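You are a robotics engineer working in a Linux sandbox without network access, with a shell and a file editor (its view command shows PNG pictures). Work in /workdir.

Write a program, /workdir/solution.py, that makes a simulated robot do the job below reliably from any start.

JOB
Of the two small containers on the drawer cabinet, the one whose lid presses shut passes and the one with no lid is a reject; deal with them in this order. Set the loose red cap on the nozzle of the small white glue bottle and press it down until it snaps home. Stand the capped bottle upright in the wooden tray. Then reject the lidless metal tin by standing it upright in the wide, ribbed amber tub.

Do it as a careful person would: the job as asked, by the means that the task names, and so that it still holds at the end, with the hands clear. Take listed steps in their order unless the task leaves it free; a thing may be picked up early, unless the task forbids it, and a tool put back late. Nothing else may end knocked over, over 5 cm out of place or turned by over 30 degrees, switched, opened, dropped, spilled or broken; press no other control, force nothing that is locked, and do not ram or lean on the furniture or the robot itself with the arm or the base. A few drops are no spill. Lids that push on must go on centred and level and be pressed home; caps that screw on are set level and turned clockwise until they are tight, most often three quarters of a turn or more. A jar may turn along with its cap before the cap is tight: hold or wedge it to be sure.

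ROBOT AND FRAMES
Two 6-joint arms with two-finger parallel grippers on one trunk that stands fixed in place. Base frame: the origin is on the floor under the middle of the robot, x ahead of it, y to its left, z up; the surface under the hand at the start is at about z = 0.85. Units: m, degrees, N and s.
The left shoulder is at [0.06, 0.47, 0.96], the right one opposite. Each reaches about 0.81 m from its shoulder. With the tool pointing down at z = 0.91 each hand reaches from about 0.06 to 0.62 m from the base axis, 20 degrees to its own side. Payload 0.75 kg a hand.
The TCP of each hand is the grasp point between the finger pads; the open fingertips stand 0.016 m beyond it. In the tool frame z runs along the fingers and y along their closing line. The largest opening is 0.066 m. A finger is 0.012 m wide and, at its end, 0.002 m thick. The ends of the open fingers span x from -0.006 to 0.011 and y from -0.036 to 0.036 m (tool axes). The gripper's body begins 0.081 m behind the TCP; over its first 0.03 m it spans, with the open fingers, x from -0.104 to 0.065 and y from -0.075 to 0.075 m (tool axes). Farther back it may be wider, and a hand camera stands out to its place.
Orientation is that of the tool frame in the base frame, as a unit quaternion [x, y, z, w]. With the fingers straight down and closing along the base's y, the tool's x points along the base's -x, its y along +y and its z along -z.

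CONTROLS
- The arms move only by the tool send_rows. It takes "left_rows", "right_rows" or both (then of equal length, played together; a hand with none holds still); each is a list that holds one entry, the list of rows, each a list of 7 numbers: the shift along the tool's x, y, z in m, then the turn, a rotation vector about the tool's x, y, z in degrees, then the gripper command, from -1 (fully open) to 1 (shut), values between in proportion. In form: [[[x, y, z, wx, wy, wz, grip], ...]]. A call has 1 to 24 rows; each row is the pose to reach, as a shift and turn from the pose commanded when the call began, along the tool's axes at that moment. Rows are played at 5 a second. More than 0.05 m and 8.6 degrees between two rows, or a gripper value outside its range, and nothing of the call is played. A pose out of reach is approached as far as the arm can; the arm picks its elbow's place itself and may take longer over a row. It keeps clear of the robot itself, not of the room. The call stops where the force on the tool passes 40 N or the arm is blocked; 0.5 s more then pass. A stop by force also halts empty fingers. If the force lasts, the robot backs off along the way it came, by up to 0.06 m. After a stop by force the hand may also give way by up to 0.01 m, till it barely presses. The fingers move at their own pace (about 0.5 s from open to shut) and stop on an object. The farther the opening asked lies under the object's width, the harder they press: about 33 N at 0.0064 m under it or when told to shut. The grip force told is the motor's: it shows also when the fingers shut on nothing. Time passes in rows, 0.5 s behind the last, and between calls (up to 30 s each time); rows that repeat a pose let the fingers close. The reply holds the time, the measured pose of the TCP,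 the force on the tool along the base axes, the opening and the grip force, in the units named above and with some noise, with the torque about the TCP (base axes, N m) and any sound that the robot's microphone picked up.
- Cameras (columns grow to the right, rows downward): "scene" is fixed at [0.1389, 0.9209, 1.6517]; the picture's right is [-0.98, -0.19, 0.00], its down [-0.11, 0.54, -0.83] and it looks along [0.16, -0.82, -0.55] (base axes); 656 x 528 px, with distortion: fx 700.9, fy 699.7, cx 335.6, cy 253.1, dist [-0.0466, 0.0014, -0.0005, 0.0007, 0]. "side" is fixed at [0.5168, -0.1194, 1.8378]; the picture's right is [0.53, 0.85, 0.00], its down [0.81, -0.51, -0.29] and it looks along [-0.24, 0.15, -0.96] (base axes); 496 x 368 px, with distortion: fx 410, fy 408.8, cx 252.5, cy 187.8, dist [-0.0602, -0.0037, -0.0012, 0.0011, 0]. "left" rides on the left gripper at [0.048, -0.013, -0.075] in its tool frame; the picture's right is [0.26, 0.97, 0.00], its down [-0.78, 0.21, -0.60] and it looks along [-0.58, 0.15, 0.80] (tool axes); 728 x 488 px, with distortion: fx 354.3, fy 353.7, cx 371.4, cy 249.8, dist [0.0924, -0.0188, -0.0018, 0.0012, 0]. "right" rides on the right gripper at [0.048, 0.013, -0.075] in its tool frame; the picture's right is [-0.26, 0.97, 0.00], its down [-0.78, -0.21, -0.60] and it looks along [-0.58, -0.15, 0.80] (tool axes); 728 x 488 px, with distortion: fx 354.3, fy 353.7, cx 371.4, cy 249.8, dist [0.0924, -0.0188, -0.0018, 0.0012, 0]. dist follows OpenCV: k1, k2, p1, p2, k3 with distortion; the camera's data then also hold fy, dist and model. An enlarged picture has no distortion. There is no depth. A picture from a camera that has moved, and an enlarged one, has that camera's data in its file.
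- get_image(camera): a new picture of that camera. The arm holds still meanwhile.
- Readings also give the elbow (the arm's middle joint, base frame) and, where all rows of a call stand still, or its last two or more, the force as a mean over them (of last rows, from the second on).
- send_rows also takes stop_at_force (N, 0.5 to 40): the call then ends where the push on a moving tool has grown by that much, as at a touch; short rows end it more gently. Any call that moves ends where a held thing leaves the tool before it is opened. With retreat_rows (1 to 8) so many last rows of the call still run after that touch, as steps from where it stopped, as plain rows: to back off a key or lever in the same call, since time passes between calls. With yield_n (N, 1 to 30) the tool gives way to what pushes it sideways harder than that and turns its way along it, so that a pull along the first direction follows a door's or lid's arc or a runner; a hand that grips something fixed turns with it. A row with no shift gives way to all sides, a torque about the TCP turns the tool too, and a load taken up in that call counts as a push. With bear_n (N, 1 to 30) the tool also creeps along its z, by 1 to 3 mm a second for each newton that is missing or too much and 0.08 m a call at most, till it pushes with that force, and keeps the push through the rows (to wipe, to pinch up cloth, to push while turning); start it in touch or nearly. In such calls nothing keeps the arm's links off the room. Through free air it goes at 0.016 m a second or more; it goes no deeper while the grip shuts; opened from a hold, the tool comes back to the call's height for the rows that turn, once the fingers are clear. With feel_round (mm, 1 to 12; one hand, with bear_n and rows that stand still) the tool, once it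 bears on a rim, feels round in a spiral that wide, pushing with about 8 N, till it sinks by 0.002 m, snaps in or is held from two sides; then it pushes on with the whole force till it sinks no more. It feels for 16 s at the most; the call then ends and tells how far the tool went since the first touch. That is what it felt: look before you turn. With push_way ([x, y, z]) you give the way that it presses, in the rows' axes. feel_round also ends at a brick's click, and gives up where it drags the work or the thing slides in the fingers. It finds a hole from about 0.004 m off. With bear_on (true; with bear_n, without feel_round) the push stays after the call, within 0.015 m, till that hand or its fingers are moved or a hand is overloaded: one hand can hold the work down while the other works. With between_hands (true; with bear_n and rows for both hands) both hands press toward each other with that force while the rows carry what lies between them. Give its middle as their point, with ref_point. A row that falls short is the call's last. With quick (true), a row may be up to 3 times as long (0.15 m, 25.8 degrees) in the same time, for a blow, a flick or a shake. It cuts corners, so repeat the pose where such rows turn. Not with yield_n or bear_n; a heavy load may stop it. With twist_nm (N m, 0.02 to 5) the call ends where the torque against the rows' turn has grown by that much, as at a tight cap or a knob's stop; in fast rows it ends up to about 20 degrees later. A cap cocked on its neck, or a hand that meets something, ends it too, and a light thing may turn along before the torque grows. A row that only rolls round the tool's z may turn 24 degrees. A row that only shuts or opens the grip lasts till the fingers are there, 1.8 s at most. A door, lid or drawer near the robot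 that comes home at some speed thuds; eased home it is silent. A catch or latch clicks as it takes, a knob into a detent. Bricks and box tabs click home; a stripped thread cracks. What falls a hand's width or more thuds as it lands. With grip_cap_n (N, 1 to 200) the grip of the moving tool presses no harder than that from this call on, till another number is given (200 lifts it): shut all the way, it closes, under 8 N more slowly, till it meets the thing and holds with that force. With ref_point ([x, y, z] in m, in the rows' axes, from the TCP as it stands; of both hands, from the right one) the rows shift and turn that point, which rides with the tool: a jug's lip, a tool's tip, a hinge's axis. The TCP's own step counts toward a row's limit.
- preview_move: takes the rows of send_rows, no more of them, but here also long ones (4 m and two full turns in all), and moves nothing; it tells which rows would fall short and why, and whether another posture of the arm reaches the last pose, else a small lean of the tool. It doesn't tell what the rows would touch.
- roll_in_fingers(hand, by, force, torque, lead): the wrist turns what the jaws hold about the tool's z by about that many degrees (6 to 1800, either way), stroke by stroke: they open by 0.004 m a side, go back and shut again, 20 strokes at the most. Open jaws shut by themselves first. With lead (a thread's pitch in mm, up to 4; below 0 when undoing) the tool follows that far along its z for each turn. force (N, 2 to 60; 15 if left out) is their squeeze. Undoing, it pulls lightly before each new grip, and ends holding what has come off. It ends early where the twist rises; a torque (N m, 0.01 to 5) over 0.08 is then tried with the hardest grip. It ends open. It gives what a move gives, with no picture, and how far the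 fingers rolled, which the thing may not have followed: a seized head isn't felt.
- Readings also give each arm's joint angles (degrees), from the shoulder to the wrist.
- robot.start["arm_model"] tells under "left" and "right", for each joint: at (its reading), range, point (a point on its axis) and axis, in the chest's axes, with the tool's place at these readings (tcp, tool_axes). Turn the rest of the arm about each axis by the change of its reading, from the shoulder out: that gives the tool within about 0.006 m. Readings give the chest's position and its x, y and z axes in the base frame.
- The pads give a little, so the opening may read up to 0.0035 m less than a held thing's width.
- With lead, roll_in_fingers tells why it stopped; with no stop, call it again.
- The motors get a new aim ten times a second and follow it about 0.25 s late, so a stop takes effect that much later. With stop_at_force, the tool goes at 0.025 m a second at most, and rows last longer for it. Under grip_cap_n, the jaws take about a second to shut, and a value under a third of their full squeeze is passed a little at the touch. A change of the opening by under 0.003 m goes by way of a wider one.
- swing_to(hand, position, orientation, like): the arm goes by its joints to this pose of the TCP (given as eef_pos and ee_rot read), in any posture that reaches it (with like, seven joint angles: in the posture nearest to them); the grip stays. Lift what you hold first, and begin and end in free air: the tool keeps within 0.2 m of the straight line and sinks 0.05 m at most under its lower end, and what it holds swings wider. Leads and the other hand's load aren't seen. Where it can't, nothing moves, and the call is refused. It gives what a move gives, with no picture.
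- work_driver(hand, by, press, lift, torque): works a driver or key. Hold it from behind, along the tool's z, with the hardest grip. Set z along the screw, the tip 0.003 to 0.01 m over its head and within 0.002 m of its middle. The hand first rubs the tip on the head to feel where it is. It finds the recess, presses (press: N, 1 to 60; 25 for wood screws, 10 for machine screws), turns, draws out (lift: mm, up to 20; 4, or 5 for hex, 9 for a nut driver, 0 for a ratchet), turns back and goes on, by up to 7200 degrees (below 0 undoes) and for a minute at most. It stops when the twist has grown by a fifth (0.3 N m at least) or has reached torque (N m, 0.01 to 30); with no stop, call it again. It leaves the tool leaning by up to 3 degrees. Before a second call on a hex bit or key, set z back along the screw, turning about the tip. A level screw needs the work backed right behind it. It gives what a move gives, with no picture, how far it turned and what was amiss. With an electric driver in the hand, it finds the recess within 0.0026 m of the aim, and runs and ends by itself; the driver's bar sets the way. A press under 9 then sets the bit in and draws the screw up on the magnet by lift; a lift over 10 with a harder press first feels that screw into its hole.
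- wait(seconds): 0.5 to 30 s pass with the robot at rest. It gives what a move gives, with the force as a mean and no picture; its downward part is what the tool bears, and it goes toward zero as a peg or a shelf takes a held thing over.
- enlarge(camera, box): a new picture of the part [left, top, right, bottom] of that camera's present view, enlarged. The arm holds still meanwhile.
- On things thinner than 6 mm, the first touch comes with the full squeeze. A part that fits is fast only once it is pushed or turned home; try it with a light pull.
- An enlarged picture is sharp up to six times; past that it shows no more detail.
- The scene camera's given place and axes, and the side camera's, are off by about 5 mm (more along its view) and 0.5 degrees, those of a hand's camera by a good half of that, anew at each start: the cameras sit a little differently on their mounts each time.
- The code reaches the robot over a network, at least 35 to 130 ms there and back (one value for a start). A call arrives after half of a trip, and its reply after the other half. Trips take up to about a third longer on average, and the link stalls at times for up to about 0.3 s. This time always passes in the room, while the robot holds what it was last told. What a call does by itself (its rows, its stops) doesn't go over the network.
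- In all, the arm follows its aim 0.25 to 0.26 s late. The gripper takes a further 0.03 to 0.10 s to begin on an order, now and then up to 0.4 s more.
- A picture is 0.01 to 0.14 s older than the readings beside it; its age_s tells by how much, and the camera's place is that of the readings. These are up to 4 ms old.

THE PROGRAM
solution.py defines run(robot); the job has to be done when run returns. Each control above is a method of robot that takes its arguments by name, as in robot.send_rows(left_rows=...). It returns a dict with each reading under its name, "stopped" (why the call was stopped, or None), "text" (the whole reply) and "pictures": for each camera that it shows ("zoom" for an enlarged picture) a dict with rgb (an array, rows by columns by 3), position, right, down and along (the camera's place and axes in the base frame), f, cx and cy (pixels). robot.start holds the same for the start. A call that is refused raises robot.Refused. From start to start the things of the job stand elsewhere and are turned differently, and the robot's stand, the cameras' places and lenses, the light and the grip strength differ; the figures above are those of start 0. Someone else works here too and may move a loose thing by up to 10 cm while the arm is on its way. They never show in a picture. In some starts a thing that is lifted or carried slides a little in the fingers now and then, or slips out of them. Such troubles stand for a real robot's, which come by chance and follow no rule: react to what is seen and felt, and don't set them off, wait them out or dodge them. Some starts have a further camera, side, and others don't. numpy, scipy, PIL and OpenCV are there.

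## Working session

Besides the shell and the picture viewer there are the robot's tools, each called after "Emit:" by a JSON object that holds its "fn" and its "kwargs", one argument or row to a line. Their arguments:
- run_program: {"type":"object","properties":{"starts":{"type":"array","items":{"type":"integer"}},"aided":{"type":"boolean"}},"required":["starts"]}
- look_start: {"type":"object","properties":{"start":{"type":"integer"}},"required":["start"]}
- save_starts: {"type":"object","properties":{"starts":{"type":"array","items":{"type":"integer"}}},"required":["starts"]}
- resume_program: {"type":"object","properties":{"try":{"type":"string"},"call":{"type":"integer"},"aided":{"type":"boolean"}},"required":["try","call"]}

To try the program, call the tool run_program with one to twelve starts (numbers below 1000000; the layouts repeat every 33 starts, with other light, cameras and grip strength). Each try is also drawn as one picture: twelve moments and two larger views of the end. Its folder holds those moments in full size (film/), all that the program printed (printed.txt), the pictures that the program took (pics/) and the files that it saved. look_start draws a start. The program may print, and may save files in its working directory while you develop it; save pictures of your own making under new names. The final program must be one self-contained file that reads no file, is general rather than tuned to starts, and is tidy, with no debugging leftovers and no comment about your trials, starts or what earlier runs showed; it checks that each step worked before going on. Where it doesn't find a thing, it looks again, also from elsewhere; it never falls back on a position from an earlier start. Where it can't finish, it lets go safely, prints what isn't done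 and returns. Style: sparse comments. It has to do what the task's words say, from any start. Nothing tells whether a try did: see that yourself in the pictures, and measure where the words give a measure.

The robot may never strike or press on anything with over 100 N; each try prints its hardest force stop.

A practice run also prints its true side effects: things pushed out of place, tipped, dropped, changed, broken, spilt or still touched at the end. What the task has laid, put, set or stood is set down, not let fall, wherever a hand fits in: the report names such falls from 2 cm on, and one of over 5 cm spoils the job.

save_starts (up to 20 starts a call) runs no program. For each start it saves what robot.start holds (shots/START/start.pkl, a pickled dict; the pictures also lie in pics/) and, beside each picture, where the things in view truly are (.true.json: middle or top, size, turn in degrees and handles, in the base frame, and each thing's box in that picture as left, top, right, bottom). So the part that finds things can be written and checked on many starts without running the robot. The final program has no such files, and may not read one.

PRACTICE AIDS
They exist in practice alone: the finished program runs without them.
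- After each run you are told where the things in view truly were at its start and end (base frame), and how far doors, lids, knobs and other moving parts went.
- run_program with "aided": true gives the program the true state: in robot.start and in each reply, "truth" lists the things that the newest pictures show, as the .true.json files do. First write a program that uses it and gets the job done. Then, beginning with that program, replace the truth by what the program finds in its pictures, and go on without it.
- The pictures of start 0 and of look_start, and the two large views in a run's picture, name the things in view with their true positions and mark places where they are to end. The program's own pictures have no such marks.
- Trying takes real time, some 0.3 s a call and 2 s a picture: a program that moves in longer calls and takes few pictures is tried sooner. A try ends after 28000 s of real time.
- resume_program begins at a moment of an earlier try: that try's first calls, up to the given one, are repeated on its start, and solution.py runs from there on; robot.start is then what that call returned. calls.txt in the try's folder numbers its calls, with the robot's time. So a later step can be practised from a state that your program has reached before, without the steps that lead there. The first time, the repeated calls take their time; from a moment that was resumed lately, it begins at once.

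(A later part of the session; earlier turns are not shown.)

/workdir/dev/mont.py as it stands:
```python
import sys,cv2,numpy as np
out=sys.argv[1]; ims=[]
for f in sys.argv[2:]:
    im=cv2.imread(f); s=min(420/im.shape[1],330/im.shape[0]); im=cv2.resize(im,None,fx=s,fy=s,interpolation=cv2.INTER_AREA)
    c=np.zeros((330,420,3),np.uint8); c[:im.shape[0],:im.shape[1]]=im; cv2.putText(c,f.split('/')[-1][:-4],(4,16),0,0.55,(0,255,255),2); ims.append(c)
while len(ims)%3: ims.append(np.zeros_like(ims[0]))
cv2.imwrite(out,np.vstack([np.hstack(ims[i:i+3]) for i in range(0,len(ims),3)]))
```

Emit:
{"fn": "run_program", "kwargs": {
  "starts": [1010,1011,1012,1013,1014,1015,1016,1017,1018,1019,1020,1021]
}}

```text
start 1010: the program ran to its end; ended at 169 s after 93 calls; force stops 0; side effects: none; picture: runs/053_start1010/film.png
truly, at the start (base frame, m): labelled thin-glue bottle middle [0.495, -0.078, 0.902], turned -136.0 degrees; wooden tray top [0.431, -0.24, 0.858], turned 88.0 degrees; swab tin middle [0.369, 0.162, 0.9], turned -174.0 degrees; wax tub top [0.563, 0.095, 0.862], turned -161.0 degrees; nozzle cap middle [0.311, 0.0, 0.862], turned 90.0 degrees; wooden tray middle [0.431, -0.24, 0.875], turned 90.0 degrees; amber glue tub middle [0.563, 0.095, 0.907], turned -161.0 degrees; lid middle [0.48, 0.42, 1.033], turned -100.0 degrees; wood-glue bottle middle [0.48, 0.42, 0.944], turned -100.0 degrees; top abrasives cabinet drawer middle [0.471, -0.08, 0.719], slid to 0.0 (shut 0.0, open 0.385)
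truly, at the end (base frame, m): labelled thin-glue bottle middle [0.434, -0.236, 0.91], turned -146.0 degrees; wooden tray top [0.431, -0.24, 0.858], turned 88.0 degrees; swab tin middle [0.566, 0.094, 0.912], turned -165.0 degrees; wax tub top [0.563, 0.095, 0.862], turned -161.0 degrees; nozzle cap middle [0.434, -0.236, 0.953], turned 59.0 degrees; wooden tray middle [0.431, -0.24, 0.875], turned 90.0 degrees; lid middle [0.48, 0.42, 1.033], turned -100.0 degrees; wood-glue bottle middle [0.48, 0.42, 0.944], turned -100.0 degrees
truly, parts that move: top abrasives cabinet drawer slides from 0 (shut) to 385 (open) mm: 0 at the start, 0 to 0 on the way, 0 at the end; second abrasives cabinet drawer slides from 0 (shut) to 385 (open) mm: 0 at the start, 0 to 0 on the way, 0 at the end

start 1011: the program ran to its end; ended at 192 s after 112 calls; force stops 0; side effects: none; picture: runs/053_start1011/film.png
truly, at the start (base frame, m): labelled thin-glue bottle middle [0.446, -0.116, 0.902], turned -72.0 degrees; wooden tray top [0.417, -0.29, 0.858], turned 88.0 degrees; swab tin middle [0.302, 0.091, 0.9], turned 176.0 degrees; wax tub top [0.478, 0.065, 0.862], turned -68.0 degrees; nozzle cap middle [0.297, -0.05, 0.862], turned 90.0 degrees; amber glue tub middle [0.478, 0.065, 0.907], turned -68.0 degrees; wooden tray middle [0.417, -0.29, 0.875], turned 90.0 degrees; lid middle [0.48, 0.37, 1.033], turned -100.0 degrees; wood-glue bottle middle [0.48, 0.37, 0.944], turned -100.0 degrees; top abrasives cabinet drawer middle [0.471, -0.13, 0.719], slid to 0.0 (shut 0.0, open 0.385); teaspoon middle [0.617, -0.38, 0.857], turned 90.0 degrees
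truly, at the end (base frame, m): labelled thin-glue bottle middle [0.42, -0.287, 0.91], turned -82.0 degrees; wooden tray top [0.417, -0.29, 0.858], turned 88.0 degrees; swab tin middle [0.48, 0.062, 0.912], turned 166.0 degrees; wax tub top [0.478, 0.064, 0.862], turned -68.0 degrees; nozzle cap middle [0.42, -0.287, 0.953], turned 59.0 degrees; wooden tray middle [0.417, -0.29, 0.875], turned 90.0 degrees; lid middle [0.48, 0.37, 1.033], turned -100.0 degrees; wood-glue bottle middle [0.48, 0.37, 0.944], turned -100.0 degrees; amber glue tub middle [0.478, 0.064, 0.907], turned -68.0 degrees
truly, parts that move: top abrasives cabinet drawer slides from 0 (shut) to 385 (open) mm: 0 at the start, 0 to 0 on the way, 0 at the end; second abrasives cabinet drawer slides from 0 (shut) to 385 (open) mm: 0 at the start, 0 to 0 on the way, 0 at the end
Trouble: the tin has been moved

start 1012: the program ran to its end; ended at 169 s after 102 calls; force stops 0; side effects: none; picture: runs/053_start1012/film.png
truly, at the start (base frame, m): labelled thin-glue bottle middle [0.365, -0.181, 0.902], turned -105.0 degrees; wooden tray top [0.524, -0.34, 0.858], turned 88.0 degrees; swab tin middle [0.348, 0.081, 0.9], turned 92.0 degrees; wax tub top [0.565, -0.022, 0.862], turned -96.0 degrees; lid middle [0.48, 0.32, 1.033], turned -100.0 degrees; wood-glue bottle middle [0.48, 0.32, 0.944], turned -100.0 degrees; hand brush middle [0.38, 0.65, 0.889], turned 95.0 degrees; nozzle cap middle [0.404, -0.1, 0.862], turned 90.0 degrees; clean swab middle [0.591, 0.466, 0.854], turned 90.0 degrees; wooden tray middle [0.524, -0.34, 0.875], turned 90.0 degrees; clean swab middle [0.6, 0.501, 0.854], turned 90.0 degrees; amber glue tub middle [0.565, -0.022, 0.907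], turned -96.0 degrees; top abrasives cabinet drawer middle [0.471, -0.18, 0.719], slid to 0.0 (shut 0.0, open 0.385); dustpan middle [0.62, 0.72, 0.882], turned 90.0 degrees
truly, at the end (base frame, m): labelled thin-glue bottle middle [0.525, -0.339, 0.91], turned -124.0 degrees; wooden tray top [0.524, -0.34, 0.858], turned 88.0 degrees; swab tin middle [0.567, -0.022, 0.912], turned 72.0 degrees; wax tub top [0.566, -0.021, 0.862], turned -96.0 degrees; lid middle [0.48, 0.32, 1.033], turned -100.0 degrees; wood-glue bottle middle [0.48, 0.32, 0.944], turned -100.0 degrees; nozzle cap middle [0.525, -0.339, 0.953], turned 71.0 degrees; wooden tray middle [0.524, -0.34, 0.875], turned 90.0 degrees
truly, parts that move: top abrasives cabinet drawer slides from 0 (shut) to 385 (open) mm: 0 at the start, 0 to 0 on the way, 0 at the end; second abrasives cabinet drawer slides from 0 (shut) to 385 (open) mm: 0 at the start, 0 to 0 on the way, 0 at the end

start 1013: the program ran to its end; ended at 230 s after 126 calls; force stops 0; side effects: none; picture: runs/053_start1013/film.png
truly, at the start (base frame, m): labelled thin-glue bottle middle [0.445, 0.031, 0.902], turned -141.0 degrees; wooden tray top [0.523, -0.14, 0.858], turned 88.0 degrees; swab tin middle [0.443, 0.187, 0.9], turned -53.0 degrees; wax tub top [0.628, 0.12, 0.862], turned 77.0 degrees; nozzle cap middle [0.403, 0.1, 0.862], turned 90.0 degrees; wooden tray middle [0.523, -0.14, 0.875], turned 90.0 degrees; lid middle [0.48, 0.52, 1.033], turned -100.0 degrees; amber glue tub middle [0.628, 0.12, 0.907], turned 77.0 degrees; wood-glue bottle middle [0.48, 0.52, 0.944], turned -100.0 degrees; top abrasives cabinet drawer middle [0.471, 0.02, 0.719], slid to 0.0 (shut 0.0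, open 0.385)
truly, at the end (base frame, m): labelled thin-glue bottle middle [0.526, -0.137, 0.91], turned -157.0 degrees; wooden tray top [0.523, -0.14, 0.858], turned 88.0 degrees; swab tin middle [0.628, 0.118, 0.912], turned -43.0 degrees; wax tub top [0.628, 0.12, 0.862], turned 77.0 degrees; nozzle cap middle [0.526, -0.137, 0.953], turned 14.0 degrees; lid middle [0.48, 0.52, 1.033], turned -100.0 degrees; wooden tray middle [0.523, -0.14, 0.875], turned 90.0 degrees
truly, parts that move: top abrasives cabinet drawer slides from 0 (shut) to 385 (open) mm: 0 at the start, 0 to 0 on the way, 0 at the end; second abrasives cabinet drawer slides from 0 (shut) to 385 (open) mm: 0 at the start, 0 to 0 on the way, 0 at the end

start 1014: the program ran to its end; ended at 174 s after 100 calls; force stops 0; side effects: none; picture: runs/053_start1014/film.png
truly, at the start (base frame, m): labelled thin-glue bottle middle [0.453, -0.096, 0.902], turned -9.0 degrees; wooden tray top [0.572, -0.19, 0.858], turned 88.0 degrees; swab tin middle [0.421, 0.219, 0.9], turned 35.0 degrees; wax tub top [0.675, 0.148, 0.862], turned 36.0 degrees; nozzle cap middle [0.452, 0.05, 0.862], turned 90.0 degrees; wooden tray middle [0.572, -0.19, 0.875], turned 90.0 degrees; lid middle [0.48, 0.47, 1.033], turned -100.0 degrees; top abrasives cabinet drawer middle [0.471, -0.03, 0.719], slid to 0.0 (shut 0.0, open 0.385); wood-glue bottle middle [0.48, 0.47, 0.944], turned -100.0 degrees
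truly, at the end (base frame, m): labelled thin-glue bottle middle [0.572, -0.19, 0.91], turned -19.0 degrees; wooden tray top [0.572, -0.19, 0.858], turned 88.0 degrees; swab tin middle [0.678, 0.147, 0.912], turned 21.0 degrees; wax tub top [0.675, 0.148, 0.862], turned 36.0 degrees; lid middle [0.48, 0.47, 1.033], turned -100.0 degrees; wood-glue bottle middle [0.48, 0.47, 0.944], turned -100.0 degrees
truly, parts that move: top abrasives cabinet drawer slides from 0 (shut) to 385 (open) mm: 0 at the start, 0 to 0 on the way, 0 at the end; second abrasives cabinet drawer slides from 0 (shut) to 385 (open) mm: 0 at the start, 0 to 0 on the way, 0 at the end

start 1015: the program ran to its end; ended at 239 s after 134 calls; force stops 0; side effects: none; picture: runs/053_start1015/film.png
truly, at the start (base frame, m): labelled thin-glue bottle middle [0.312, 0.038, 0.902], turned 27.0 degrees; wooden tray top [0.48, -0.12, 0.858], turned 88.0 degrees; swab tin middle [0.327, 0.211, 0.9], turned 35.0 degrees; wax tub top [0.559, 0.173, 0.862], turned 13.0 degrees; nozzle cap middle [0.36, 0.12, 0.862], turned 90.0 degrees; wooden tray middle [0.48, -0.12, 0.875], turned 90.0 degrees; amber glue tub middle [0.559, 0.173, 0.907], turned 13.0 degrees; lid middle [0.48, 0.47, 1.033], turned -100.0 degrees; wood-glue bottle middle [0.48, 0.47, 0.944], turned -100.0 degrees; top abrasives cabinet drawer middle [0.471, -0.03, 0.719], slid to 0.0 (shut 0.0, open 0.385)
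truly, at the end (base frame, m): labelled thin-glue bottle middle [0.481, -0.118, 0.91], turned 7.0 degrees; wooden tray top [0.48, -0.12, 0.858], turned 88.0 degrees; swab tin middle [0.562, 0.174, 0.912], turned 46.0 degrees; wax tub top [0.561, 0.172, 0.862], turned 13.0 degrees; nozzle cap middle [0.481, -0.118, 0.953], turned -71.0 degrees; lid middle [0.48, 0.47, 1.033], turned -100.0 degrees; wooden tray middle [0.48, -0.12, 0.875], turned 90.0 degrees; wood-glue bottle middle [0.48, 0.47, 0.944], turned -100.0 degrees
truly, parts that move: top abrasives cabinet drawer slides from 0 (shut) to 385 (open) mm: 0 at the start, 0 to 0 on the way, 0 at the end; second abrasives cabinet drawer slides from 0 (shut) to 385 (open) mm: 0 at the start, 0 to 0 on the way, 0 at the end

start 1016: the program ran to its end; ended at 185 s after 101 calls; force stops 0; side effects: none; picture: runs/053_start1016/film.png
truly, at the start (base frame, m): labelled thin-glue bottle middle [0.344, -0.06, 0.902], turned -1.0 degrees; wooden tray top [0.525, -0.24, 0.858], turned 88.0 degrees; swab tin middle [0.353, 0.143, 0.9], turned 178.0 degrees; wax tub top [0.561, 0.04, 0.862], turned -35.0 degrees; nozzle cap middle [0.405, 0.0, 0.862], turned 90.0 degrees; wooden tray middle [0.525, -0.24, 0.875], turned 90.0 degrees; amber glue tub middle [0.561, 0.04, 0.907], turned -35.0 degrees; lid middle [0.48, 0.42, 1.033], turned -100.0 degrees; wood-glue bottle middle [0.48, 0.42, 0.944], turned -100.0 degrees
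truly, at the end (base frame, m): labelled thin-glue bottle middle [0.527, -0.24, 0.91], turned -31.0 degrees; wooden tray top [0.525, -0.24, 0.858], turned 88.0 degrees; swab tin middle [0.562, 0.04, 0.912], turned -172.0 degrees; wax tub top [0.562, 0.039, 0.862], turned -36.0 degrees; lid middle [0.48, 0.42, 1.033], turned -100.0 degrees; nozzle cap middle [0.527, -0.24, 0.953], turned 101.0 degrees; wood-glue bottle middle [0.48, 0.42, 0.944], turned -100.0 degrees; wooden tray middle [0.525, -0.24, 0.875], turned 90.0 degrees
truly, parts that move: top abrasives cabinet drawer slides from 0 (shut) to 385 (open) mm: 0 at the start, 0 to 0 on the way, 0 at the end; second abrasives cabinet drawer slides from 0 (shut) to 385 (open) mm: 0 at the start, 0 to 0 on the way, 0 at the end

start 1017: the program ran to its end; ended at 165 s after 96 calls; force stops 0; side effects: none; picture: runs/053_start1017/film.png
truly, at the start (base frame, m): labelled thin-glue bottle middle [0.458, -0.074, 0.902], turned -75.0 degrees; wooden tray top [0.417, -0.24, 0.858], turned 88.0 degrees; swab tin middle [0.307, 0.12, 0.9], turned 90.0 degrees; wax tub top [0.483, 0.093, 0.862], turned -67.0 degrees; nozzle cap middle [0.297, 0.0, 0.862], turned 90.0 degrees; amber glue tub middle [0.483, 0.093, 0.907], turned -67.0 degrees; wooden tray middle [0.417, -0.24, 0.875], turned 90.0 degrees; lid middle [0.48, 0.42, 1.033], turned -100.0 degrees; wood-glue bottle middle [0.48, 0.42, 0.944], turned -100.0 degrees; top abrasives cabinet drawer middle [0.471, -0.08, 0.719], slid to 0.0 (shut 0.0, open 0.385)
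truly, at the end (base frame, m): labelled thin-glue bottle middle [0.418, -0.239, 0.91], turned -95.0 degrees; wooden tray top [0.417, -0.24, 0.858], turned 88.0 degrees; swab tin middle [0.484, 0.092, 0.912], turned 100.0 degrees; wax tub top [0.484, 0.092, 0.862], turned -67.0 degrees; nozzle cap middle [0.418, -0.239, 0.953], turned 60.0 degrees; wooden tray middle [0.417, -0.24, 0.875], turned 90.0 degrees; wood-glue bottle middle [0.48, 0.42, 0.944], turned -100.0 degrees; amber glue tub middle [0.484, 0.092, 0.907], turned -67.0 degrees
truly, parts that move: top abrasives cabinet drawer slides from 0 (shut) to 385 (open) mm: 0 at the start, 0 to 0 on the way, 0 at the end; second abrasives cabinet drawer slides from 0 (shut) to 385 (open) mm: 0 at the start, 0 to 0 on the way, 0 at the end

start 1018: the program ran to its end; ended at 194 s after 110 calls; force stops 0; side effects: none; picture: runs/053_start1018/film.png
truly, at the start (base frame, m): labelled thin-glue bottle middle [0.49, 0.047, 0.902], turned -163.0 degrees; wooden tray top [0.571, -0.14, 0.858], turned 88.0 degrees; swab tin middle [0.406, 0.164, 0.9], turned -178.0 degrees; wax tub top [0.675, 0.146, 0.862], turned 1.0 degrees; nozzle cap middle [0.451, 0.1, 0.862], turned 90.0 degrees; wooden tray middle [0.571, -0.14, 0.875], turned 90.0 degrees; lid middle [0.48, 0.52, 1.033], turned -100.0 degrees; wood-glue bottle middle [0.48, 0.52, 0.944], turned -100.0 degrees; amber glue tub middle [0.675, 0.146, 0.907], turned 1.0 degrees; top abrasives cabinet drawer middle [0.471, 0.02, 0.719], slid to 0.0 (shut 0.0, open 0.385)
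truly, at the end (base frame, m): labelled thin-glue bottle middle [0.57, -0.138, 0.91], turned 177.0 degrees; wooden tray top [0.571, -0.14, 0.858], turned 88.0 degrees; swab tin middle [0.675, 0.143, 0.912], turned -180.0 degrees; wax tub top [0.675, 0.146, 0.862], turned 1.0 degrees; lid middle [0.48, 0.52, 1.033], turned -100.0 degrees
truly, parts that move: top abrasives cabinet drawer slides from 0 (shut) to 385 (open) mm: 0 at the start, 0 to 0 on the way, 0 at the end; second abrasives cabinet drawer slides from 0 (shut) to 385 (open) mm: 0 at the start, 0 to 0 on the way, 0 at the end

start 1019: the program ran to its end; ended at 171 s after 96 calls; force stops 0; side effects: none; picture: runs/053_start1019/film.png
truly, at the start (base frame, m): labelled thin-glue bottle middle [0.322, -0.213, 0.902], turned 174.0 degrees; wooden tray top [0.442, -0.29, 0.858], turned 88.0 degrees; swab tin middle [0.306, 0.088, 0.9], turned -6.0 degrees; wax tub top [0.501, 0.034, 0.862], turned 110.0 degrees; nozzle cap middle [0.322, -0.05, 0.862], turned 90.0 degrees; wooden tray middle [0.442, -0.29, 0.875], turned 90.0 degrees; amber glue tub middle [0.501, 0.034, 0.907], turned 110.0 degrees; lid middle [0.48, 0.37, 1.033], turned -100.0 degrees; teaspoon middle [0.642, -0.38, 0.857], turned 90.0 degrees; top abrasives cabinet drawer middle [0.471, -0.13, 0.719], slid to 0.0 (shut 0.0, open 0.385); wood-glue bottle middle [0.48, 0.37, 0.944], turned -100.0 degrees
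truly, at the end (base frame, m): labelled thin-glue bottle middle [0.443, -0.291, 0.91], turned 154.0 degrees; wooden tray top [0.442, -0.29, 0.858], turned 88.0 degrees; swab tin middle [0.502, 0.033, 0.912], turned 14.0 degrees; wax tub top [0.501, 0.034, 0.862], turned 110.0 degrees; nozzle cap middle [0.443, -0.291, 0.953], turned 47.0 degrees; lid middle [0.48, 0.37, 1.033], turned -100.0 degrees; wooden tray middle [0.442, -0.29, 0.875], turned 90.0 degrees; wood-glue bottle middle [0.48, 0.37, 0.944], turned -100.0 degrees
truly, parts that move: top abrasives cabinet drawer slides from 0 (shut) to 385 (open) mm: 0 at the start, 0 to 0 on the way, 0 at the end; second abrasives cabinet drawer slides from 0 (shut) to 385 (open) mm: 0 at the start, 0 to 0 on the way, 0 at the end

start 1020: the program ran to its end; ended at 180 s after 102 calls; force stops 0; side effects: none; picture: runs/053_start1020/film.png
truly, at the start (base frame, m): labelled thin-glue bottle middle [0.309, -0.074, 0.902], turned 152.0 degrees; wooden tray top [0.441, -0.19, 0.858], turned 88.0 degrees; swab tin middle [0.304, 0.173, 0.9], turned -160.0 degrees; wax tub top [0.493, 0.153, 0.862], turned -36.0 degrees; nozzle cap middle [0.321, 0.05, 0.862], turned 90.0 degrees; amber glue tub middle [0.493, 0.153, 0.907], turned -36.0 degrees; wooden tray middle [0.441, -0.19, 0.875], turned 90.0 degrees; lid middle [0.48, 0.47, 1.033], turned -100.0 degrees
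truly, at the end (base frame, m): labelled thin-glue bottle middle [0.442, -0.19, 0.91], turned 131.0 degrees; wooden tray top [0.441, -0.19, 0.858], turned 88.0 degrees; swab tin middle [0.496, 0.153, 0.912], turned -150.0 degrees; wax tub top [0.493, 0.153, 0.862], turned -36.0 degrees; nozzle cap middle [0.442, -0.19, 0.953], turned 69.0 degrees; wooden tray middle [0.441, -0.19, 0.875], turned 90.0 degrees; lid middle [0.48, 0.47, 1.033], turned -100.0 degrees; amber glue tub middle [0.493, 0.153, 0.907], turned -36.0 degrees; wood-glue bottle middle [0.48, 0.47, 0.944], turned -100.0 degrees
truly, parts that move: top abrasives cabinet drawer slides from 0 (shut) to 385 (open) mm: 0 at the start, 0 to 0 on the way, 0 at the end; second abrasives cabinet drawer slides from 0 (shut) to 385 (open) mm: 0 at the start, 0 to 0 on the way, 0 at the end

start 1021: the program ran to its end; ended at 178 s after 98 calls; force stops 0; side effects: none; picture: runs/053_start1021/film.png
truly, at the start (base frame, m): labelled thin-glue bottle middle [0.382, -0.071, 0.902], turned 120.0 degrees; wooden tray top [0.476, -0.24, 0.858], turned 88.0 degrees; swab tin middle [0.357, 0.109, 0.9], turned -95.0 degrees; wax tub top [0.594, 0.008, 0.862], turned -85.0 degrees; wooden tray middle [0.476, -0.24, 0.875], turned 90.0 degrees; nozzle cap middle [0.356, 0.0, 0.862], turned 90.0 degrees; amber glue tub middle [0.594, 0.008, 0.907], turned -85.0 degrees; lid middle [0.53, 0.42, 1.033], turned -100.0 degrees
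truly, at the end (base frame, m): labelled thin-glue bottle middle [0.477, -0.238, 0.91], turned 99.0 degrees; wooden tray top [0.476, -0.24, 0.858], turned 88.0 degrees; swab tin middle [0.595, 0.011, 0.912], turned -105.0 degrees; wax tub top [0.594, 0.008, 0.862], turned -85.0 degrees; nozzle cap middle [0.477, -0.238, 0.953], turned 30.0 degrees; wooden tray middle [0.476, -0.24, 0.875], turned 90.0 degrees; lid middle [0.53, 0.42, 1.033], turned -100.0 degrees
truly, parts that move: top abrasives cabinet drawer slides from 0 (shut) to 385 (open) mm: 0 at the start, 0 to 0 on the way, 0 at the end; second abrasives cabinet drawer slides from 0 (shut) to 385 (open) mm: 0 at the start, 0 to 0 on the way, 0 at the end
```

```bash
cd /workdir; cp solution.py dev/fallback_053.py; python dev/mont.py v/d.png $(for s in 1014 1018 1013; do ls runs/053_start$s/pics/*.png | tail -1; done) $(for s in 1014 1018 1013; do ls runs/053_start$s/film/* | tail -1; done)
```

```text
(no output)
```

View /workdir/v/d.png

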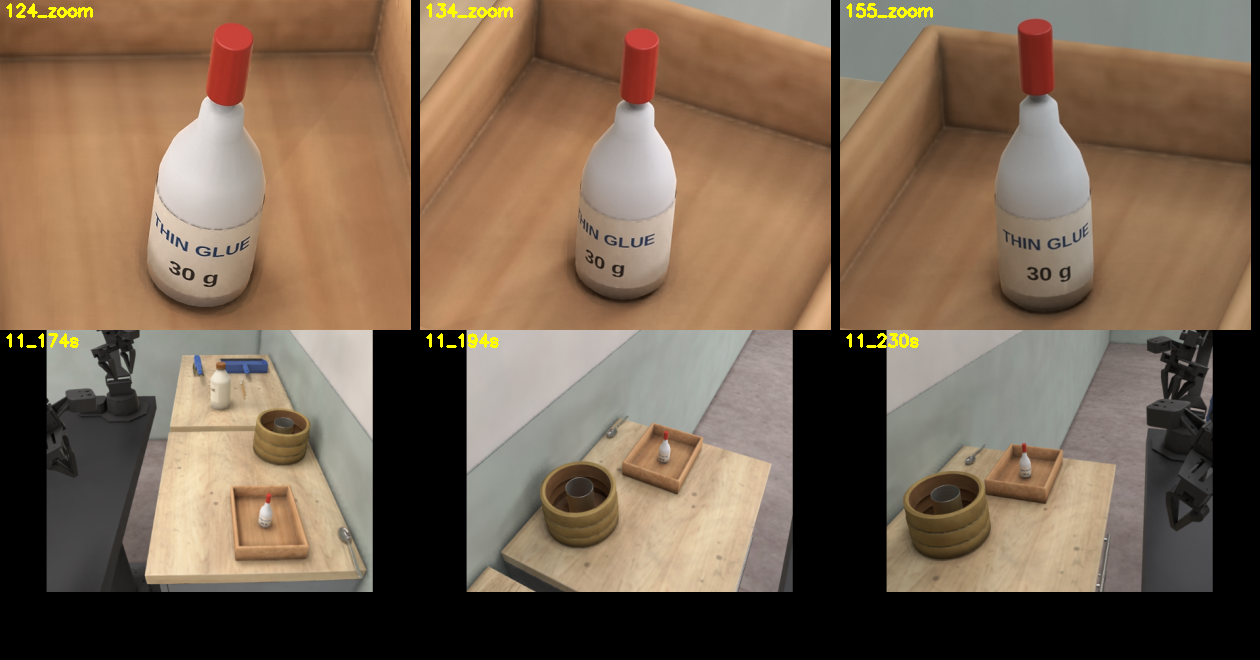

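Emit:
{"fn": "run_program", "kwargs": {
  "starts": [1022,1023,1024,1025,1026,1027,1028,1029,1030,1031,1032]
}}

```text
start 1022: the program ran to its end; ended at 182 s after 108 calls; force stops 0; side effects: none; picture: runs/054_start1022/film.png
truly, at the start (base frame, m): labelled thin-glue bottle middle [0.361, -0.13, 0.902], turned -168.0 degrees; wooden tray top [0.48, -0.183, 0.858], turned 88.0 degrees; swab tin middle [0.422, 0.144, 0.9], turned 43.0 degrees; wax tub top [0.618, 0.12, 0.862], turned 86.0 degrees; nozzle cap middle [0.36, 0.057, 0.862], turned 90.0 degrees; wooden tray middle [0.48, -0.183, 0.875], turned 90.0 degrees; lid middle [0.48, 0.42, 1.033], turned -100.0 degrees; wood-glue bottle middle [0.48, 0.42, 0.944], turned -100.0 degrees; amber glue tub middle [0.618, 0.12, 0.907], turned 86.0 degrees; top abrasives cabinet drawer middle [0.471, -0.08, 0.719], slid to 0.0 (shut 0.0, open 0.385)
truly, at the end (base frame, m): labelled thin-glue bottle middle [0.482, -0.182, 0.91], turned 172.0 degrees; wooden tray top [0.48, -0.183, 0.858], turned 88.0 degrees; swab tin middle [0.62, 0.119, 0.912], turned 53.0 degrees; wax tub top [0.618, 0.12, 0.862], turned 86.0 degrees; nozzle cap middle [0.482, -0.182, 0.953], turned 60.0 degrees; lid middle [0.48, 0.42, 1.033], turned -100.0 degrees; wooden tray middle [0.48, -0.183, 0.875], turned 90.0 degrees; wood-glue bottle middle [0.48, 0.42, 0.944], turned -100.0 degrees
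truly, parts that move: top abrasives cabinet drawer slides from 0 (shut) to 385 (open) mm: 0 at the start, 0 to 0 on the way, 0 at the end; second abrasives cabinet drawer slides from 0 (shut) to 385 (open) mm: 0 at the start, 0 to 0 on the way, 0 at the end

start 1023: the program ran to its end; ended at 224 s after 136 calls; force stops 0; side effects: none; picture: runs/054_start1023/film.png
truly, at the start (base frame, m): labelled thin-glue bottle middle [0.306, 0.008, 0.902], turned -41.0 degrees; wooden tray top [0.435, -0.19, 0.858], turned 88.0 degrees; swab tin middle [0.33, 0.156, 0.9], turned 150.0 degrees; wax tub top [0.562, 0.107, 0.862], turned 56.0 degrees; nozzle cap middle [0.315, 0.05, 0.862], turned 90.0 degrees; wooden tray middle [0.435, -0.19, 0.875], turned 90.0 degrees; amber glue tub middle [0.562, 0.107, 0.907], turned 56.0 degrees; lid middle [0.48, 0.47, 1.033], turned -100.0 degrees
truly, at the end (base frame, m): labelled thin-glue bottle middle [0.436, -0.19, 0.91], turned -61.0 degrees; wooden tray top [0.435, -0.19, 0.858], turned 88.0 degrees; swab tin middle [0.564, 0.106, 0.912], turned 161.0 degrees; wax tub top [0.562, 0.107, 0.862], turned 56.0 degrees; nozzle cap middle [0.436, -0.19, 0.953], turned 80.0 degrees; wooden tray middle [0.435, -0.19, 0.875], turned 90.0 degrees; lid middle [0.48, 0.47, 1.033], turned -100.0 degrees; wood-glue bottle middle [0.48, 0.47, 0.944], turned -100.0 degrees
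truly, parts that move: top abrasives cabinet drawer slides from 0 (shut) to 385 (open) mm: 0 at the start, 0 to 0 on the way, 0 at the end; second abrasives cabinet drawer slides from 0 (shut) to 385 (open) mm: 0 at the start, 0 to 0 on the way, 0 at the end

start 1024: the program ran to its end; ended at 226 s after 131 calls; force stops 0; side effects: none; picture: runs/054_start1024/film.png
truly, at the start (base frame, m): labelled thin-glue bottle middle [0.346, 0.005, 0.902], turned 37.0 degrees; wooden tray top [0.534, -0.19, 0.858], turned 88.0 degrees; swab tin middle [0.413, 0.187, 0.9], turned -149.0 degrees; wax tub top [0.652, 0.137, 0.862], turned -167.0 degrees; nozzle cap middle [0.414, 0.05, 0.862], turned 90.0 degrees; wooden tray middle [0.534, -0.19, 0.875], turned 90.0 degrees; lid middle [0.48, 0.47, 1.033], turned -100.0 degrees; amber glue tub middle [0.652, 0.137, 0.907], turned -167.0 degrees; top abrasives cabinet drawer middle [0.471, -0.03, 0.719], slid to 0.0 (shut 0.0, open 0.385); wood-glue bottle middle [0.48, 0.47, 0.944], turned -100.0 degrees
truly, at the end (base frame, m): labelled thin-glue bottle middle [0.534, -0.187, 0.91], turned 8.0 degrees; wooden tray top [0.534, -0.19, 0.858], turned 88.0 degrees; swab tin middle [0.655, 0.138, 0.912], turned -139.0 degrees; wax tub top [0.653, 0.136, 0.862], turned -167.0 degrees; lid middle [0.48, 0.47, 1.033], turned -100.0 degrees; nozzle cap middle [0.534, -0.187, 0.953], turned 81.0 degrees; wood-glue bottle middle [0.48, 0.47, 0.944], turned -100.0 degrees
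truly, parts that move: top abrasives cabinet drawer slides from 0 (shut) to 385 (open) mm: 0 at the start, 0 to 0 on the way, 0 at the end; second abrasives cabinet drawer slides from 0 (shut) to 385 (open) mm: 0 at the start, 0 to 0 on the way, 0 at the end

start 1025: the program ran to its end; ended at 173 s after 95 calls; force stops 0; side effects: none; picture: runs/054_start1025/film.png
truly, at the start (base frame, m): labelled thin-glue bottle middle [0.463, -0.1, 0.902], turned 21.0 degrees; wooden tray top [0.414, -0.24, 0.858], turned 88.0 degrees; swab tin middle [0.346, 0.097, 0.9], turned 68.0 degrees; wax tub top [0.506, 0.078, 0.862], turned 88.0 degrees; nozzle cap middle [0.294, 0.0, 0.862], turned 90.0 degrees; wooden tray middle [0.414, -0.24, 0.875], turned 90.0 degrees; amber glue tub middle [0.506, 0.078, 0.907], turned 88.0 degrees; lid middle [0.48, 0.42, 1.033], turned -100.0 degrees; wood-glue bottle middle [0.48, 0.42, 0.944], turned -100.0 degrees; teaspoon middle [0.614, -0.33, 0.857], turned 90.0 degrees; top abrasives cabinet drawer middle [0.471, -0.08, 0.719], slid to 0.0 (shut 0.0, open 0.385)
truly, at the end (base frame, m): labelled thin-glue bottle middle [0.417, -0.238, 0.91], turned 11.0 degrees; wooden tray top [0.414, -0.24, 0.858], turned 88.0 degrees; swab tin middle [0.508, 0.077, 0.912], turned 78.0 degrees; wax tub top [0.507, 0.077, 0.862], turned 88.0 degrees; nozzle cap middle [0.417, -0.238, 0.953], turned 59.0 degrees; wooden tray middle [0.414, -0.24, 0.875], turned 90.0 degrees; lid middle [0.48, 0.42, 1.033], turned -100.0 degrees; wood-glue bottle middle [0.48, 0.42, 0.944], turned -100.0 degrees; amber glue tub middle [0.507, 0.077, 0.907], turned 88.0 degrees
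truly, parts that move: top abrasives cabinet drawer slides from 0 (shut) to 385 (open) mm: 0 at the start, 0 to 0 on the way, 0 at the end; second abrasives cabinet drawer slides from 0 (shut) to 385 (open) mm: 0 at the start, 0 to 0 on the way, 0 at the end

start 1026: the program ran to its end; ended at 195 s after 108 calls; force stops 0; side effects: none; picture: runs/054_start1026/film.png
truly, at the start (base frame, m): labelled thin-glue bottle middle [0.465, -0.032, 0.902], turned 42.0 degrees; wooden tray top [0.427, -0.19, 0.858], turned 88.0 degrees; swab tin middle [0.312, 0.154, 0.9], turned 20.0 degrees; wax tub top [0.538, 0.137, 0.862], turned 155.0 degrees; nozzle cap middle [0.307, 0.05, 0.862], turned 90.0 degrees; wooden tray middle [0.427, -0.19, 0.875], turned 90.0 degrees; amber glue tub middle [0.538, 0.137, 0.907], turned 155.0 degrees; lid middle [0.48, 0.47, 1.033], turned -100.0 degrees; wood-glue bottle middle [0.48, 0.47, 0.944], turned -100.0 degrees; top abrasives cabinet drawer middle [0.471, -0.03, 0.719], slid to 0.0 (shut 0.0, open 0.385)
truly, at the end (base frame, m): labelled thin-glue bottle middle [0.43, -0.187, 0.91], turned 32.0 degrees; wooden tray top [0.427, -0.19, 0.858], turned 88.0 degrees; swab tin middle [0.541, 0.14, 0.912], turned 31.0 degrees; wax tub top [0.539, 0.136, 0.862], turned 155.0 degrees; nozzle cap middle [0.43, -0.187, 0.953], turned 69.0 degrees; wooden tray middle [0.427, -0.19, 0.875], turned 90.0 degrees; lid middle [0.48, 0.47, 1.033], turned -100.0 degrees; wood-glue bottle middle [0.48, 0.47, 0.944], turned -100.0 degrees
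truly, parts that move: top abrasives cabinet drawer slides from 0 (shut) to 385 (open) mm: 0 at the start, 0 to 0 on the way, 0 at the end; second abrasives cabinet drawer slides from 0 (shut) to 385 (open) mm: 0 at the start, 0 to 0 on the way, 0 at the end

start 1027: the program ran to its end; ended at 172 s after 98 calls; force stops 0; side effects: none; picture: runs/054_start1027/film.png
truly, at the start (base frame, m): labelled thin-glue bottle middle [0.362, -0.048, 0.902], turned -74.0 degrees; wooden tray top [0.544, -0.29, 0.858], turned 88.0 degrees; swab tin middle [0.316, 0.073, 0.9], turned -92.0 degrees; wax tub top [0.55, 0.05, 0.862], turned 91.0 degrees; nozzle cap middle [0.424, -0.05, 0.862], turned 90.0 degrees; amber glue tub middle [0.55, 0.05, 0.907], turned 91.0 degrees; wooden tray middle [0.544, -0.29, 0.875], turned 90.0 degrees; lid middle [0.48, 0.37, 1.033], turned -100.0 degrees; wood-glue bottle middle [0.48, 0.37, 0.944], turned -100.0 degrees; top abrasives cabinet drawer middle [0.471, -0.13, 0.719], slid to 0.0 (shut 0.0, open 0.385)
truly, at the end (base frame, m): labelled thin-glue bottle middle [0.545, -0.29, 0.91], turned -104.0 degrees; wooden tray top [0.544, -0.29, 0.858], turned 88.0 degrees; swab tin middle [0.553, 0.05, 0.912], turned -69.0 degrees; wax tub top [0.551, 0.049, 0.862], turned 91.0 degrees; lid middle [0.48, 0.37, 1.033], turned -100.0 degrees; wood-glue bottle middle [0.48, 0.37, 0.944], turned -100.0 degrees; nozzle cap middle [0.545, -0.29, 0.953], turned 13.0 degrees
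truly, parts that move: top abrasives cabinet drawer slides from 0 (shut) to 385 (open) mm: 0 at the start, 0 to 0 on the way, 0 at the end; second abrasives cabinet drawer slides from 0 (shut) to 385 (open) mm: 0 at the start, 0 to 0 on the way, 0 at the end

start 1028: the program ran to its end; ended at 183 s after 110 calls; force stops 0; side effects: none; picture: runs/054_start1028/film.png
truly, at the start (base frame, m): labelled thin-glue bottle middle [0.495, -0.096, 0.902], turned -3.0 degrees; wooden tray top [0.439, -0.24, 0.858], turned 88.0 degrees; swab tin middle [0.311, 0.109, 0.9], turned -139.0 degrees; wax tub top [0.513, 0.044, 0.862], turned -175.0 degrees; nozzle cap middle [0.319, 0.0, 0.862], turned 90.0 degrees; wooden tray middle [0.439, -0.24, 0.875], turned 90.0 degrees; amber glue tub middle [0.513, 0.044, 0.907], turned -175.0 degrees; lid middle [0.48, 0.42, 1.033], turned -100.0 degrees; wood-glue bottle middle [0.48, 0.42, 0.944], turned -100.0 degrees; teaspoon middle [0.639, -0.33, 0.857], turned 90.0 degrees; top abrasives cabinet drawer middle [0.471, -0.08, 0.719], slid to 0.0 (shut 0.0, open 0.385)
truly, at the end (base frame, m): labelled thin-glue bottle middle [0.442, -0.238, 0.91], turned -13.0 degrees; wooden tray top [0.439, -0.24, 0.858], turned 88.0 degrees; swab tin middle [0.515, 0.044, 0.912], turned -121.0 degrees; wax tub top [0.513, 0.044, 0.862], turned -175.0 degrees; nozzle cap middle [0.442, -0.238, 0.953], turned 59.0 degrees; wooden tray middle [0.439, -0.24, 0.875], turned 90.0 degrees; wood-glue bottle middle [0.48, 0.42, 0.944], turned -100.0 degrees
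truly, parts that move: top abrasives cabinet drawer slides from 0 (shut) to 385 (open) mm: 0 at the start, 0 to 0 on the way, 0 at the end; second abrasives cabinet drawer slides from 0 (shut) to 385 (open) mm: 0 at the start, 0 to 0 on the way, 0 at the end
Trouble: the tin has been moved

start 1029: the program ran to its end; ended at 233 s after 125 calls; force stops 0; side effects: none; picture: runs/054_start1029/film.png
truly, at the start (base frame, m): labelled thin-glue bottle middle [0.46, 0.107, 0.902], turned -11.0 degrees; wooden tray top [0.53, -0.119, 0.858], turned 88.0 degrees; swab tin middle [0.408, 0.227, 0.9], turned 104.0 degrees; wax tub top [0.623, 0.109, 0.862], turned 96.0 degrees; lid middle [0.53, 0.47, 1.033], turned -100.0 degrees; nozzle cap middle [0.41, 0.121, 0.862], turned 90.0 degrees; wood-glue bottle middle [0.53, 0.47, 0.944], turned -100.0 degrees; wooden tray middle [0.53, -0.119, 0.875], turned 90.0 degrees; amber glue tub middle [0.623, 0.109, 0.907], turned 96.0 degrees
truly, at the end (base frame, m): labelled thin-glue bottle middle [0.529, -0.119, 0.91], turned -29.0 degrees; wooden tray top [0.53, -0.119, 0.858], turned 88.0 degrees; swab tin middle [0.624, 0.107, 0.912], turned 103.0 degrees; wax tub top [0.623, 0.109, 0.862], turned 96.0 degrees; nozzle cap middle [0.529, -0.119, 0.953], turned 12.0 degrees
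truly, parts that move: top abrasives cabinet drawer slides from 0 (shut) to 385 (open) mm: 0 at the start, 0 to 0 on the way, 0 at the end; second abrasives cabinet drawer slides from 0 (shut) to 385 (open) mm: 0 at the start, 0 to 0 on the way, 0 at the end

start 1030: the program ran to its end; ended at 230 s after 128 calls; force stops 0; side effects: none; picture: runs/054_start1030/film.png
truly, at the start (base frame, m): labelled thin-glue bottle middle [0.487, -0.097, 0.902], turned 87.0 degrees; wooden tray top [0.535, -0.24, 0.858], turned 88.0 degrees; swab tin middle [0.445, 0.098, 0.9], turned 129.0 degrees; wax tub top [0.673, 0.077, 0.862], turned -132.0 degrees; nozzle cap middle [0.415, 0.0, 0.862], turned 90.0 degrees; wooden tray middle [0.535, -0.24, 0.875], turned 90.0 degrees; lid middle [0.48, 0.42, 1.033], turned -100.0 degrees; wood-glue bottle middle [0.48, 0.42, 0.944], turned -100.0 degrees; top abrasives cabinet drawer middle [0.471, -0.08, 0.719], slid to 0.0 (shut 0.0, open 0.385)
truly, at the end (base frame, m): labelled thin-glue bottle middle [0.538, -0.238, 0.91], turned 78.0 degrees; wooden tray top [0.535, -0.24, 0.858], turned 88.0 degrees; swab tin middle [0.654, 0.087, 0.912], turned 126.0 degrees; wax tub top [0.673, 0.077, 0.862], turned -131.0 degrees; lid middle [0.48, 0.42, 1.033], turned -100.0 degrees; wood-glue bottle middle [0.48, 0.42, 0.944], turned -100.0 degrees; nozzle cap middle [0.538, -0.238, 0.953], turned 71.0 degrees
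truly, parts that move: top abrasives cabinet drawer slides from 0 (shut) to 385 (open) mm: 0 at the start, 0 to 0 on the way, 0 at the end; second abrasives cabinet drawer slides from 0 (shut) to 385 (open) mm: 0 at the start, 0 to 0 on the way, 0 at the end
Trouble: the held thing has slipped out

start 1031: the program ran to its end; ended at 169 s after 101 calls; force stops 0; side effects: none; picture: runs/054_start1031/film.png
truly, at the start (base frame, m): labelled thin-glue bottle middle [0.306, -0.184, 0.902], turned -31.0 degrees; wooden tray top [0.446, -0.24, 0.858], turned 88.0 degrees; swab tin middle [0.313, 0.083, 0.9], turned 85.0 degrees; wax tub top [0.508, 0.064, 0.862], turned -16.0 degrees; nozzle cap middle [0.326, 0.0, 0.862], turned 90.0 degrees; wooden tray middle [0.446, -0.24, 0.875], turned 90.0 degrees; amber glue tub middle [0.508, 0.064, 0.907], turned -16.0 degrees; lid middle [0.48, 0.42, 1.033], turned -100.0 degrees; teaspoon middle [0.646, -0.33, 0.857], turned 90.0 degrees; wood-glue bottle middle [0.48, 0.42, 0.944], turned -100.0 degrees
truly, at the end (base frame, m): labelled thin-glue bottle middle [0.447, -0.239, 0.91], turned -50.0 degrees; wooden tray top [0.446, -0.24, 0.858], turned 88.0 degrees; swab tin middle [0.509, 0.061, 0.912], turned 105.0 degrees; wax tub top [0.508, 0.064, 0.862], turned -16.0 degrees; nozzle cap middle [0.447, -0.239, 0.953], turned 50.0 degrees; wooden tray middle [0.446, -0.24, 0.875], turned 90.0 degrees; lid middle [0.48, 0.42, 1.033], turned -100.0 degrees; wood-glue bottle middle [0.48, 0.42, 0.944], turned -100.0 degrees; amber glue tub middle [0.508, 0.064, 0.907], turned -16.0 degrees
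truly, parts that move: top abrasives cabinet drawer slides from 0 (shut) to 385 (open) mm: 0 at the start, 0 to 0 on the way, 0 at the end; second abrasives cabinet drawer slides from 0 (shut) to 385 (open) mm: 0 at the start, 0 to 0 on the way, 0 at the end

start 1032: the program ran to its end; ended at 229 s after 127 calls; force stops 0; side effects: none; picture: runs/054_start1032/film.png
truly, at the start (base frame, m): labelled thin-glue bottle middle [0.392, 0.11, 0.902], turned 14.0 degrees; wooden tray top [0.48, -0.201, 0.858], turned 88.0 degrees; swab tin middle [0.314, 0.151, 0.9], turned 11.0 degrees; wax tub top [0.538, 0.13, 0.862], turned -5.0 degrees; nozzle cap middle [0.36, 0.039, 0.862], turned 90.0 degrees; lid middle [0.48, 0.42, 1.033], turned -100.0 degrees; amber glue tub middle [0.538, 0.13, 0.907], turned -5.0 degrees; wooden tray middle [0.48, -0.201, 0.875], turned 90.0 degrees; wood-glue bottle middle [0.48, 0.42, 0.944], turned -100.0 degrees; top abrasives cabinet drawer middle [0.471, -0.08, 0.719], slid to 0.0 (shut 0.0, open 0.385)
truly, at the end (base frame, m): labelled thin-glue bottle middle [0.48, -0.197, 0.91], turned -16.0 degrees; wooden tray top [0.48, -0.201, 0.858], turned 88.0 degrees; swab tin middle [0.54, 0.131, 0.912], turned 12.0 degrees; wax tub top [0.539, 0.13, 0.862], turned -5.0 degrees; nozzle cap middle [0.48, -0.197, 0.953], turned 60.0 degrees; lid middle [0.48, 0.42, 1.033], turned -100.0 degrees; wooden tray middle [0.48, -0.201, 0.875], turned 90.0 degrees; wood-glue bottle middle [0.48, 0.42, 0.944], turned -100.0 degrees
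truly, parts that move: top abrasives cabinet drawer slides from 0 (shut) to 385 (open) mm: 0 at the start, 0 to 0 on the way, 0 at the end; second abrasives cabinet drawer slides from 0 (shut) to 385 (open) mm: 0 at the start, 0 to 0 on the way, 0 at the end
Trouble: the held thing has slipped out
```

```bash
cd /workdir; cmp solution.py dev/fallback_053.py && cmp solution.py runs/054_start1032/solution.py && echo unchanged; for s in 1030 1032; do grep -E "wait|swing" runs/054_start$s/calls.txt | tr '\n' ';'; echo; done; cat runs/05[34]*/printed.txt | sort | uniq -c; grep -n -i -E "\bstart [0-9]|\btrial|earlier run|debug|TODO" solution.py
```

```text
unchanged
1 1.4 s swing_to;2 2.4 s swing_to;81 144.9 s swing_to;82 147.5 s wait;
1 1.4 s swing_to;2 2.4 s swing_to;84 153.7 s swing_to;85 156.3 s wait;
      2 Trouble: the held thing has slipped out
      2 Trouble: the tin has been moved
```

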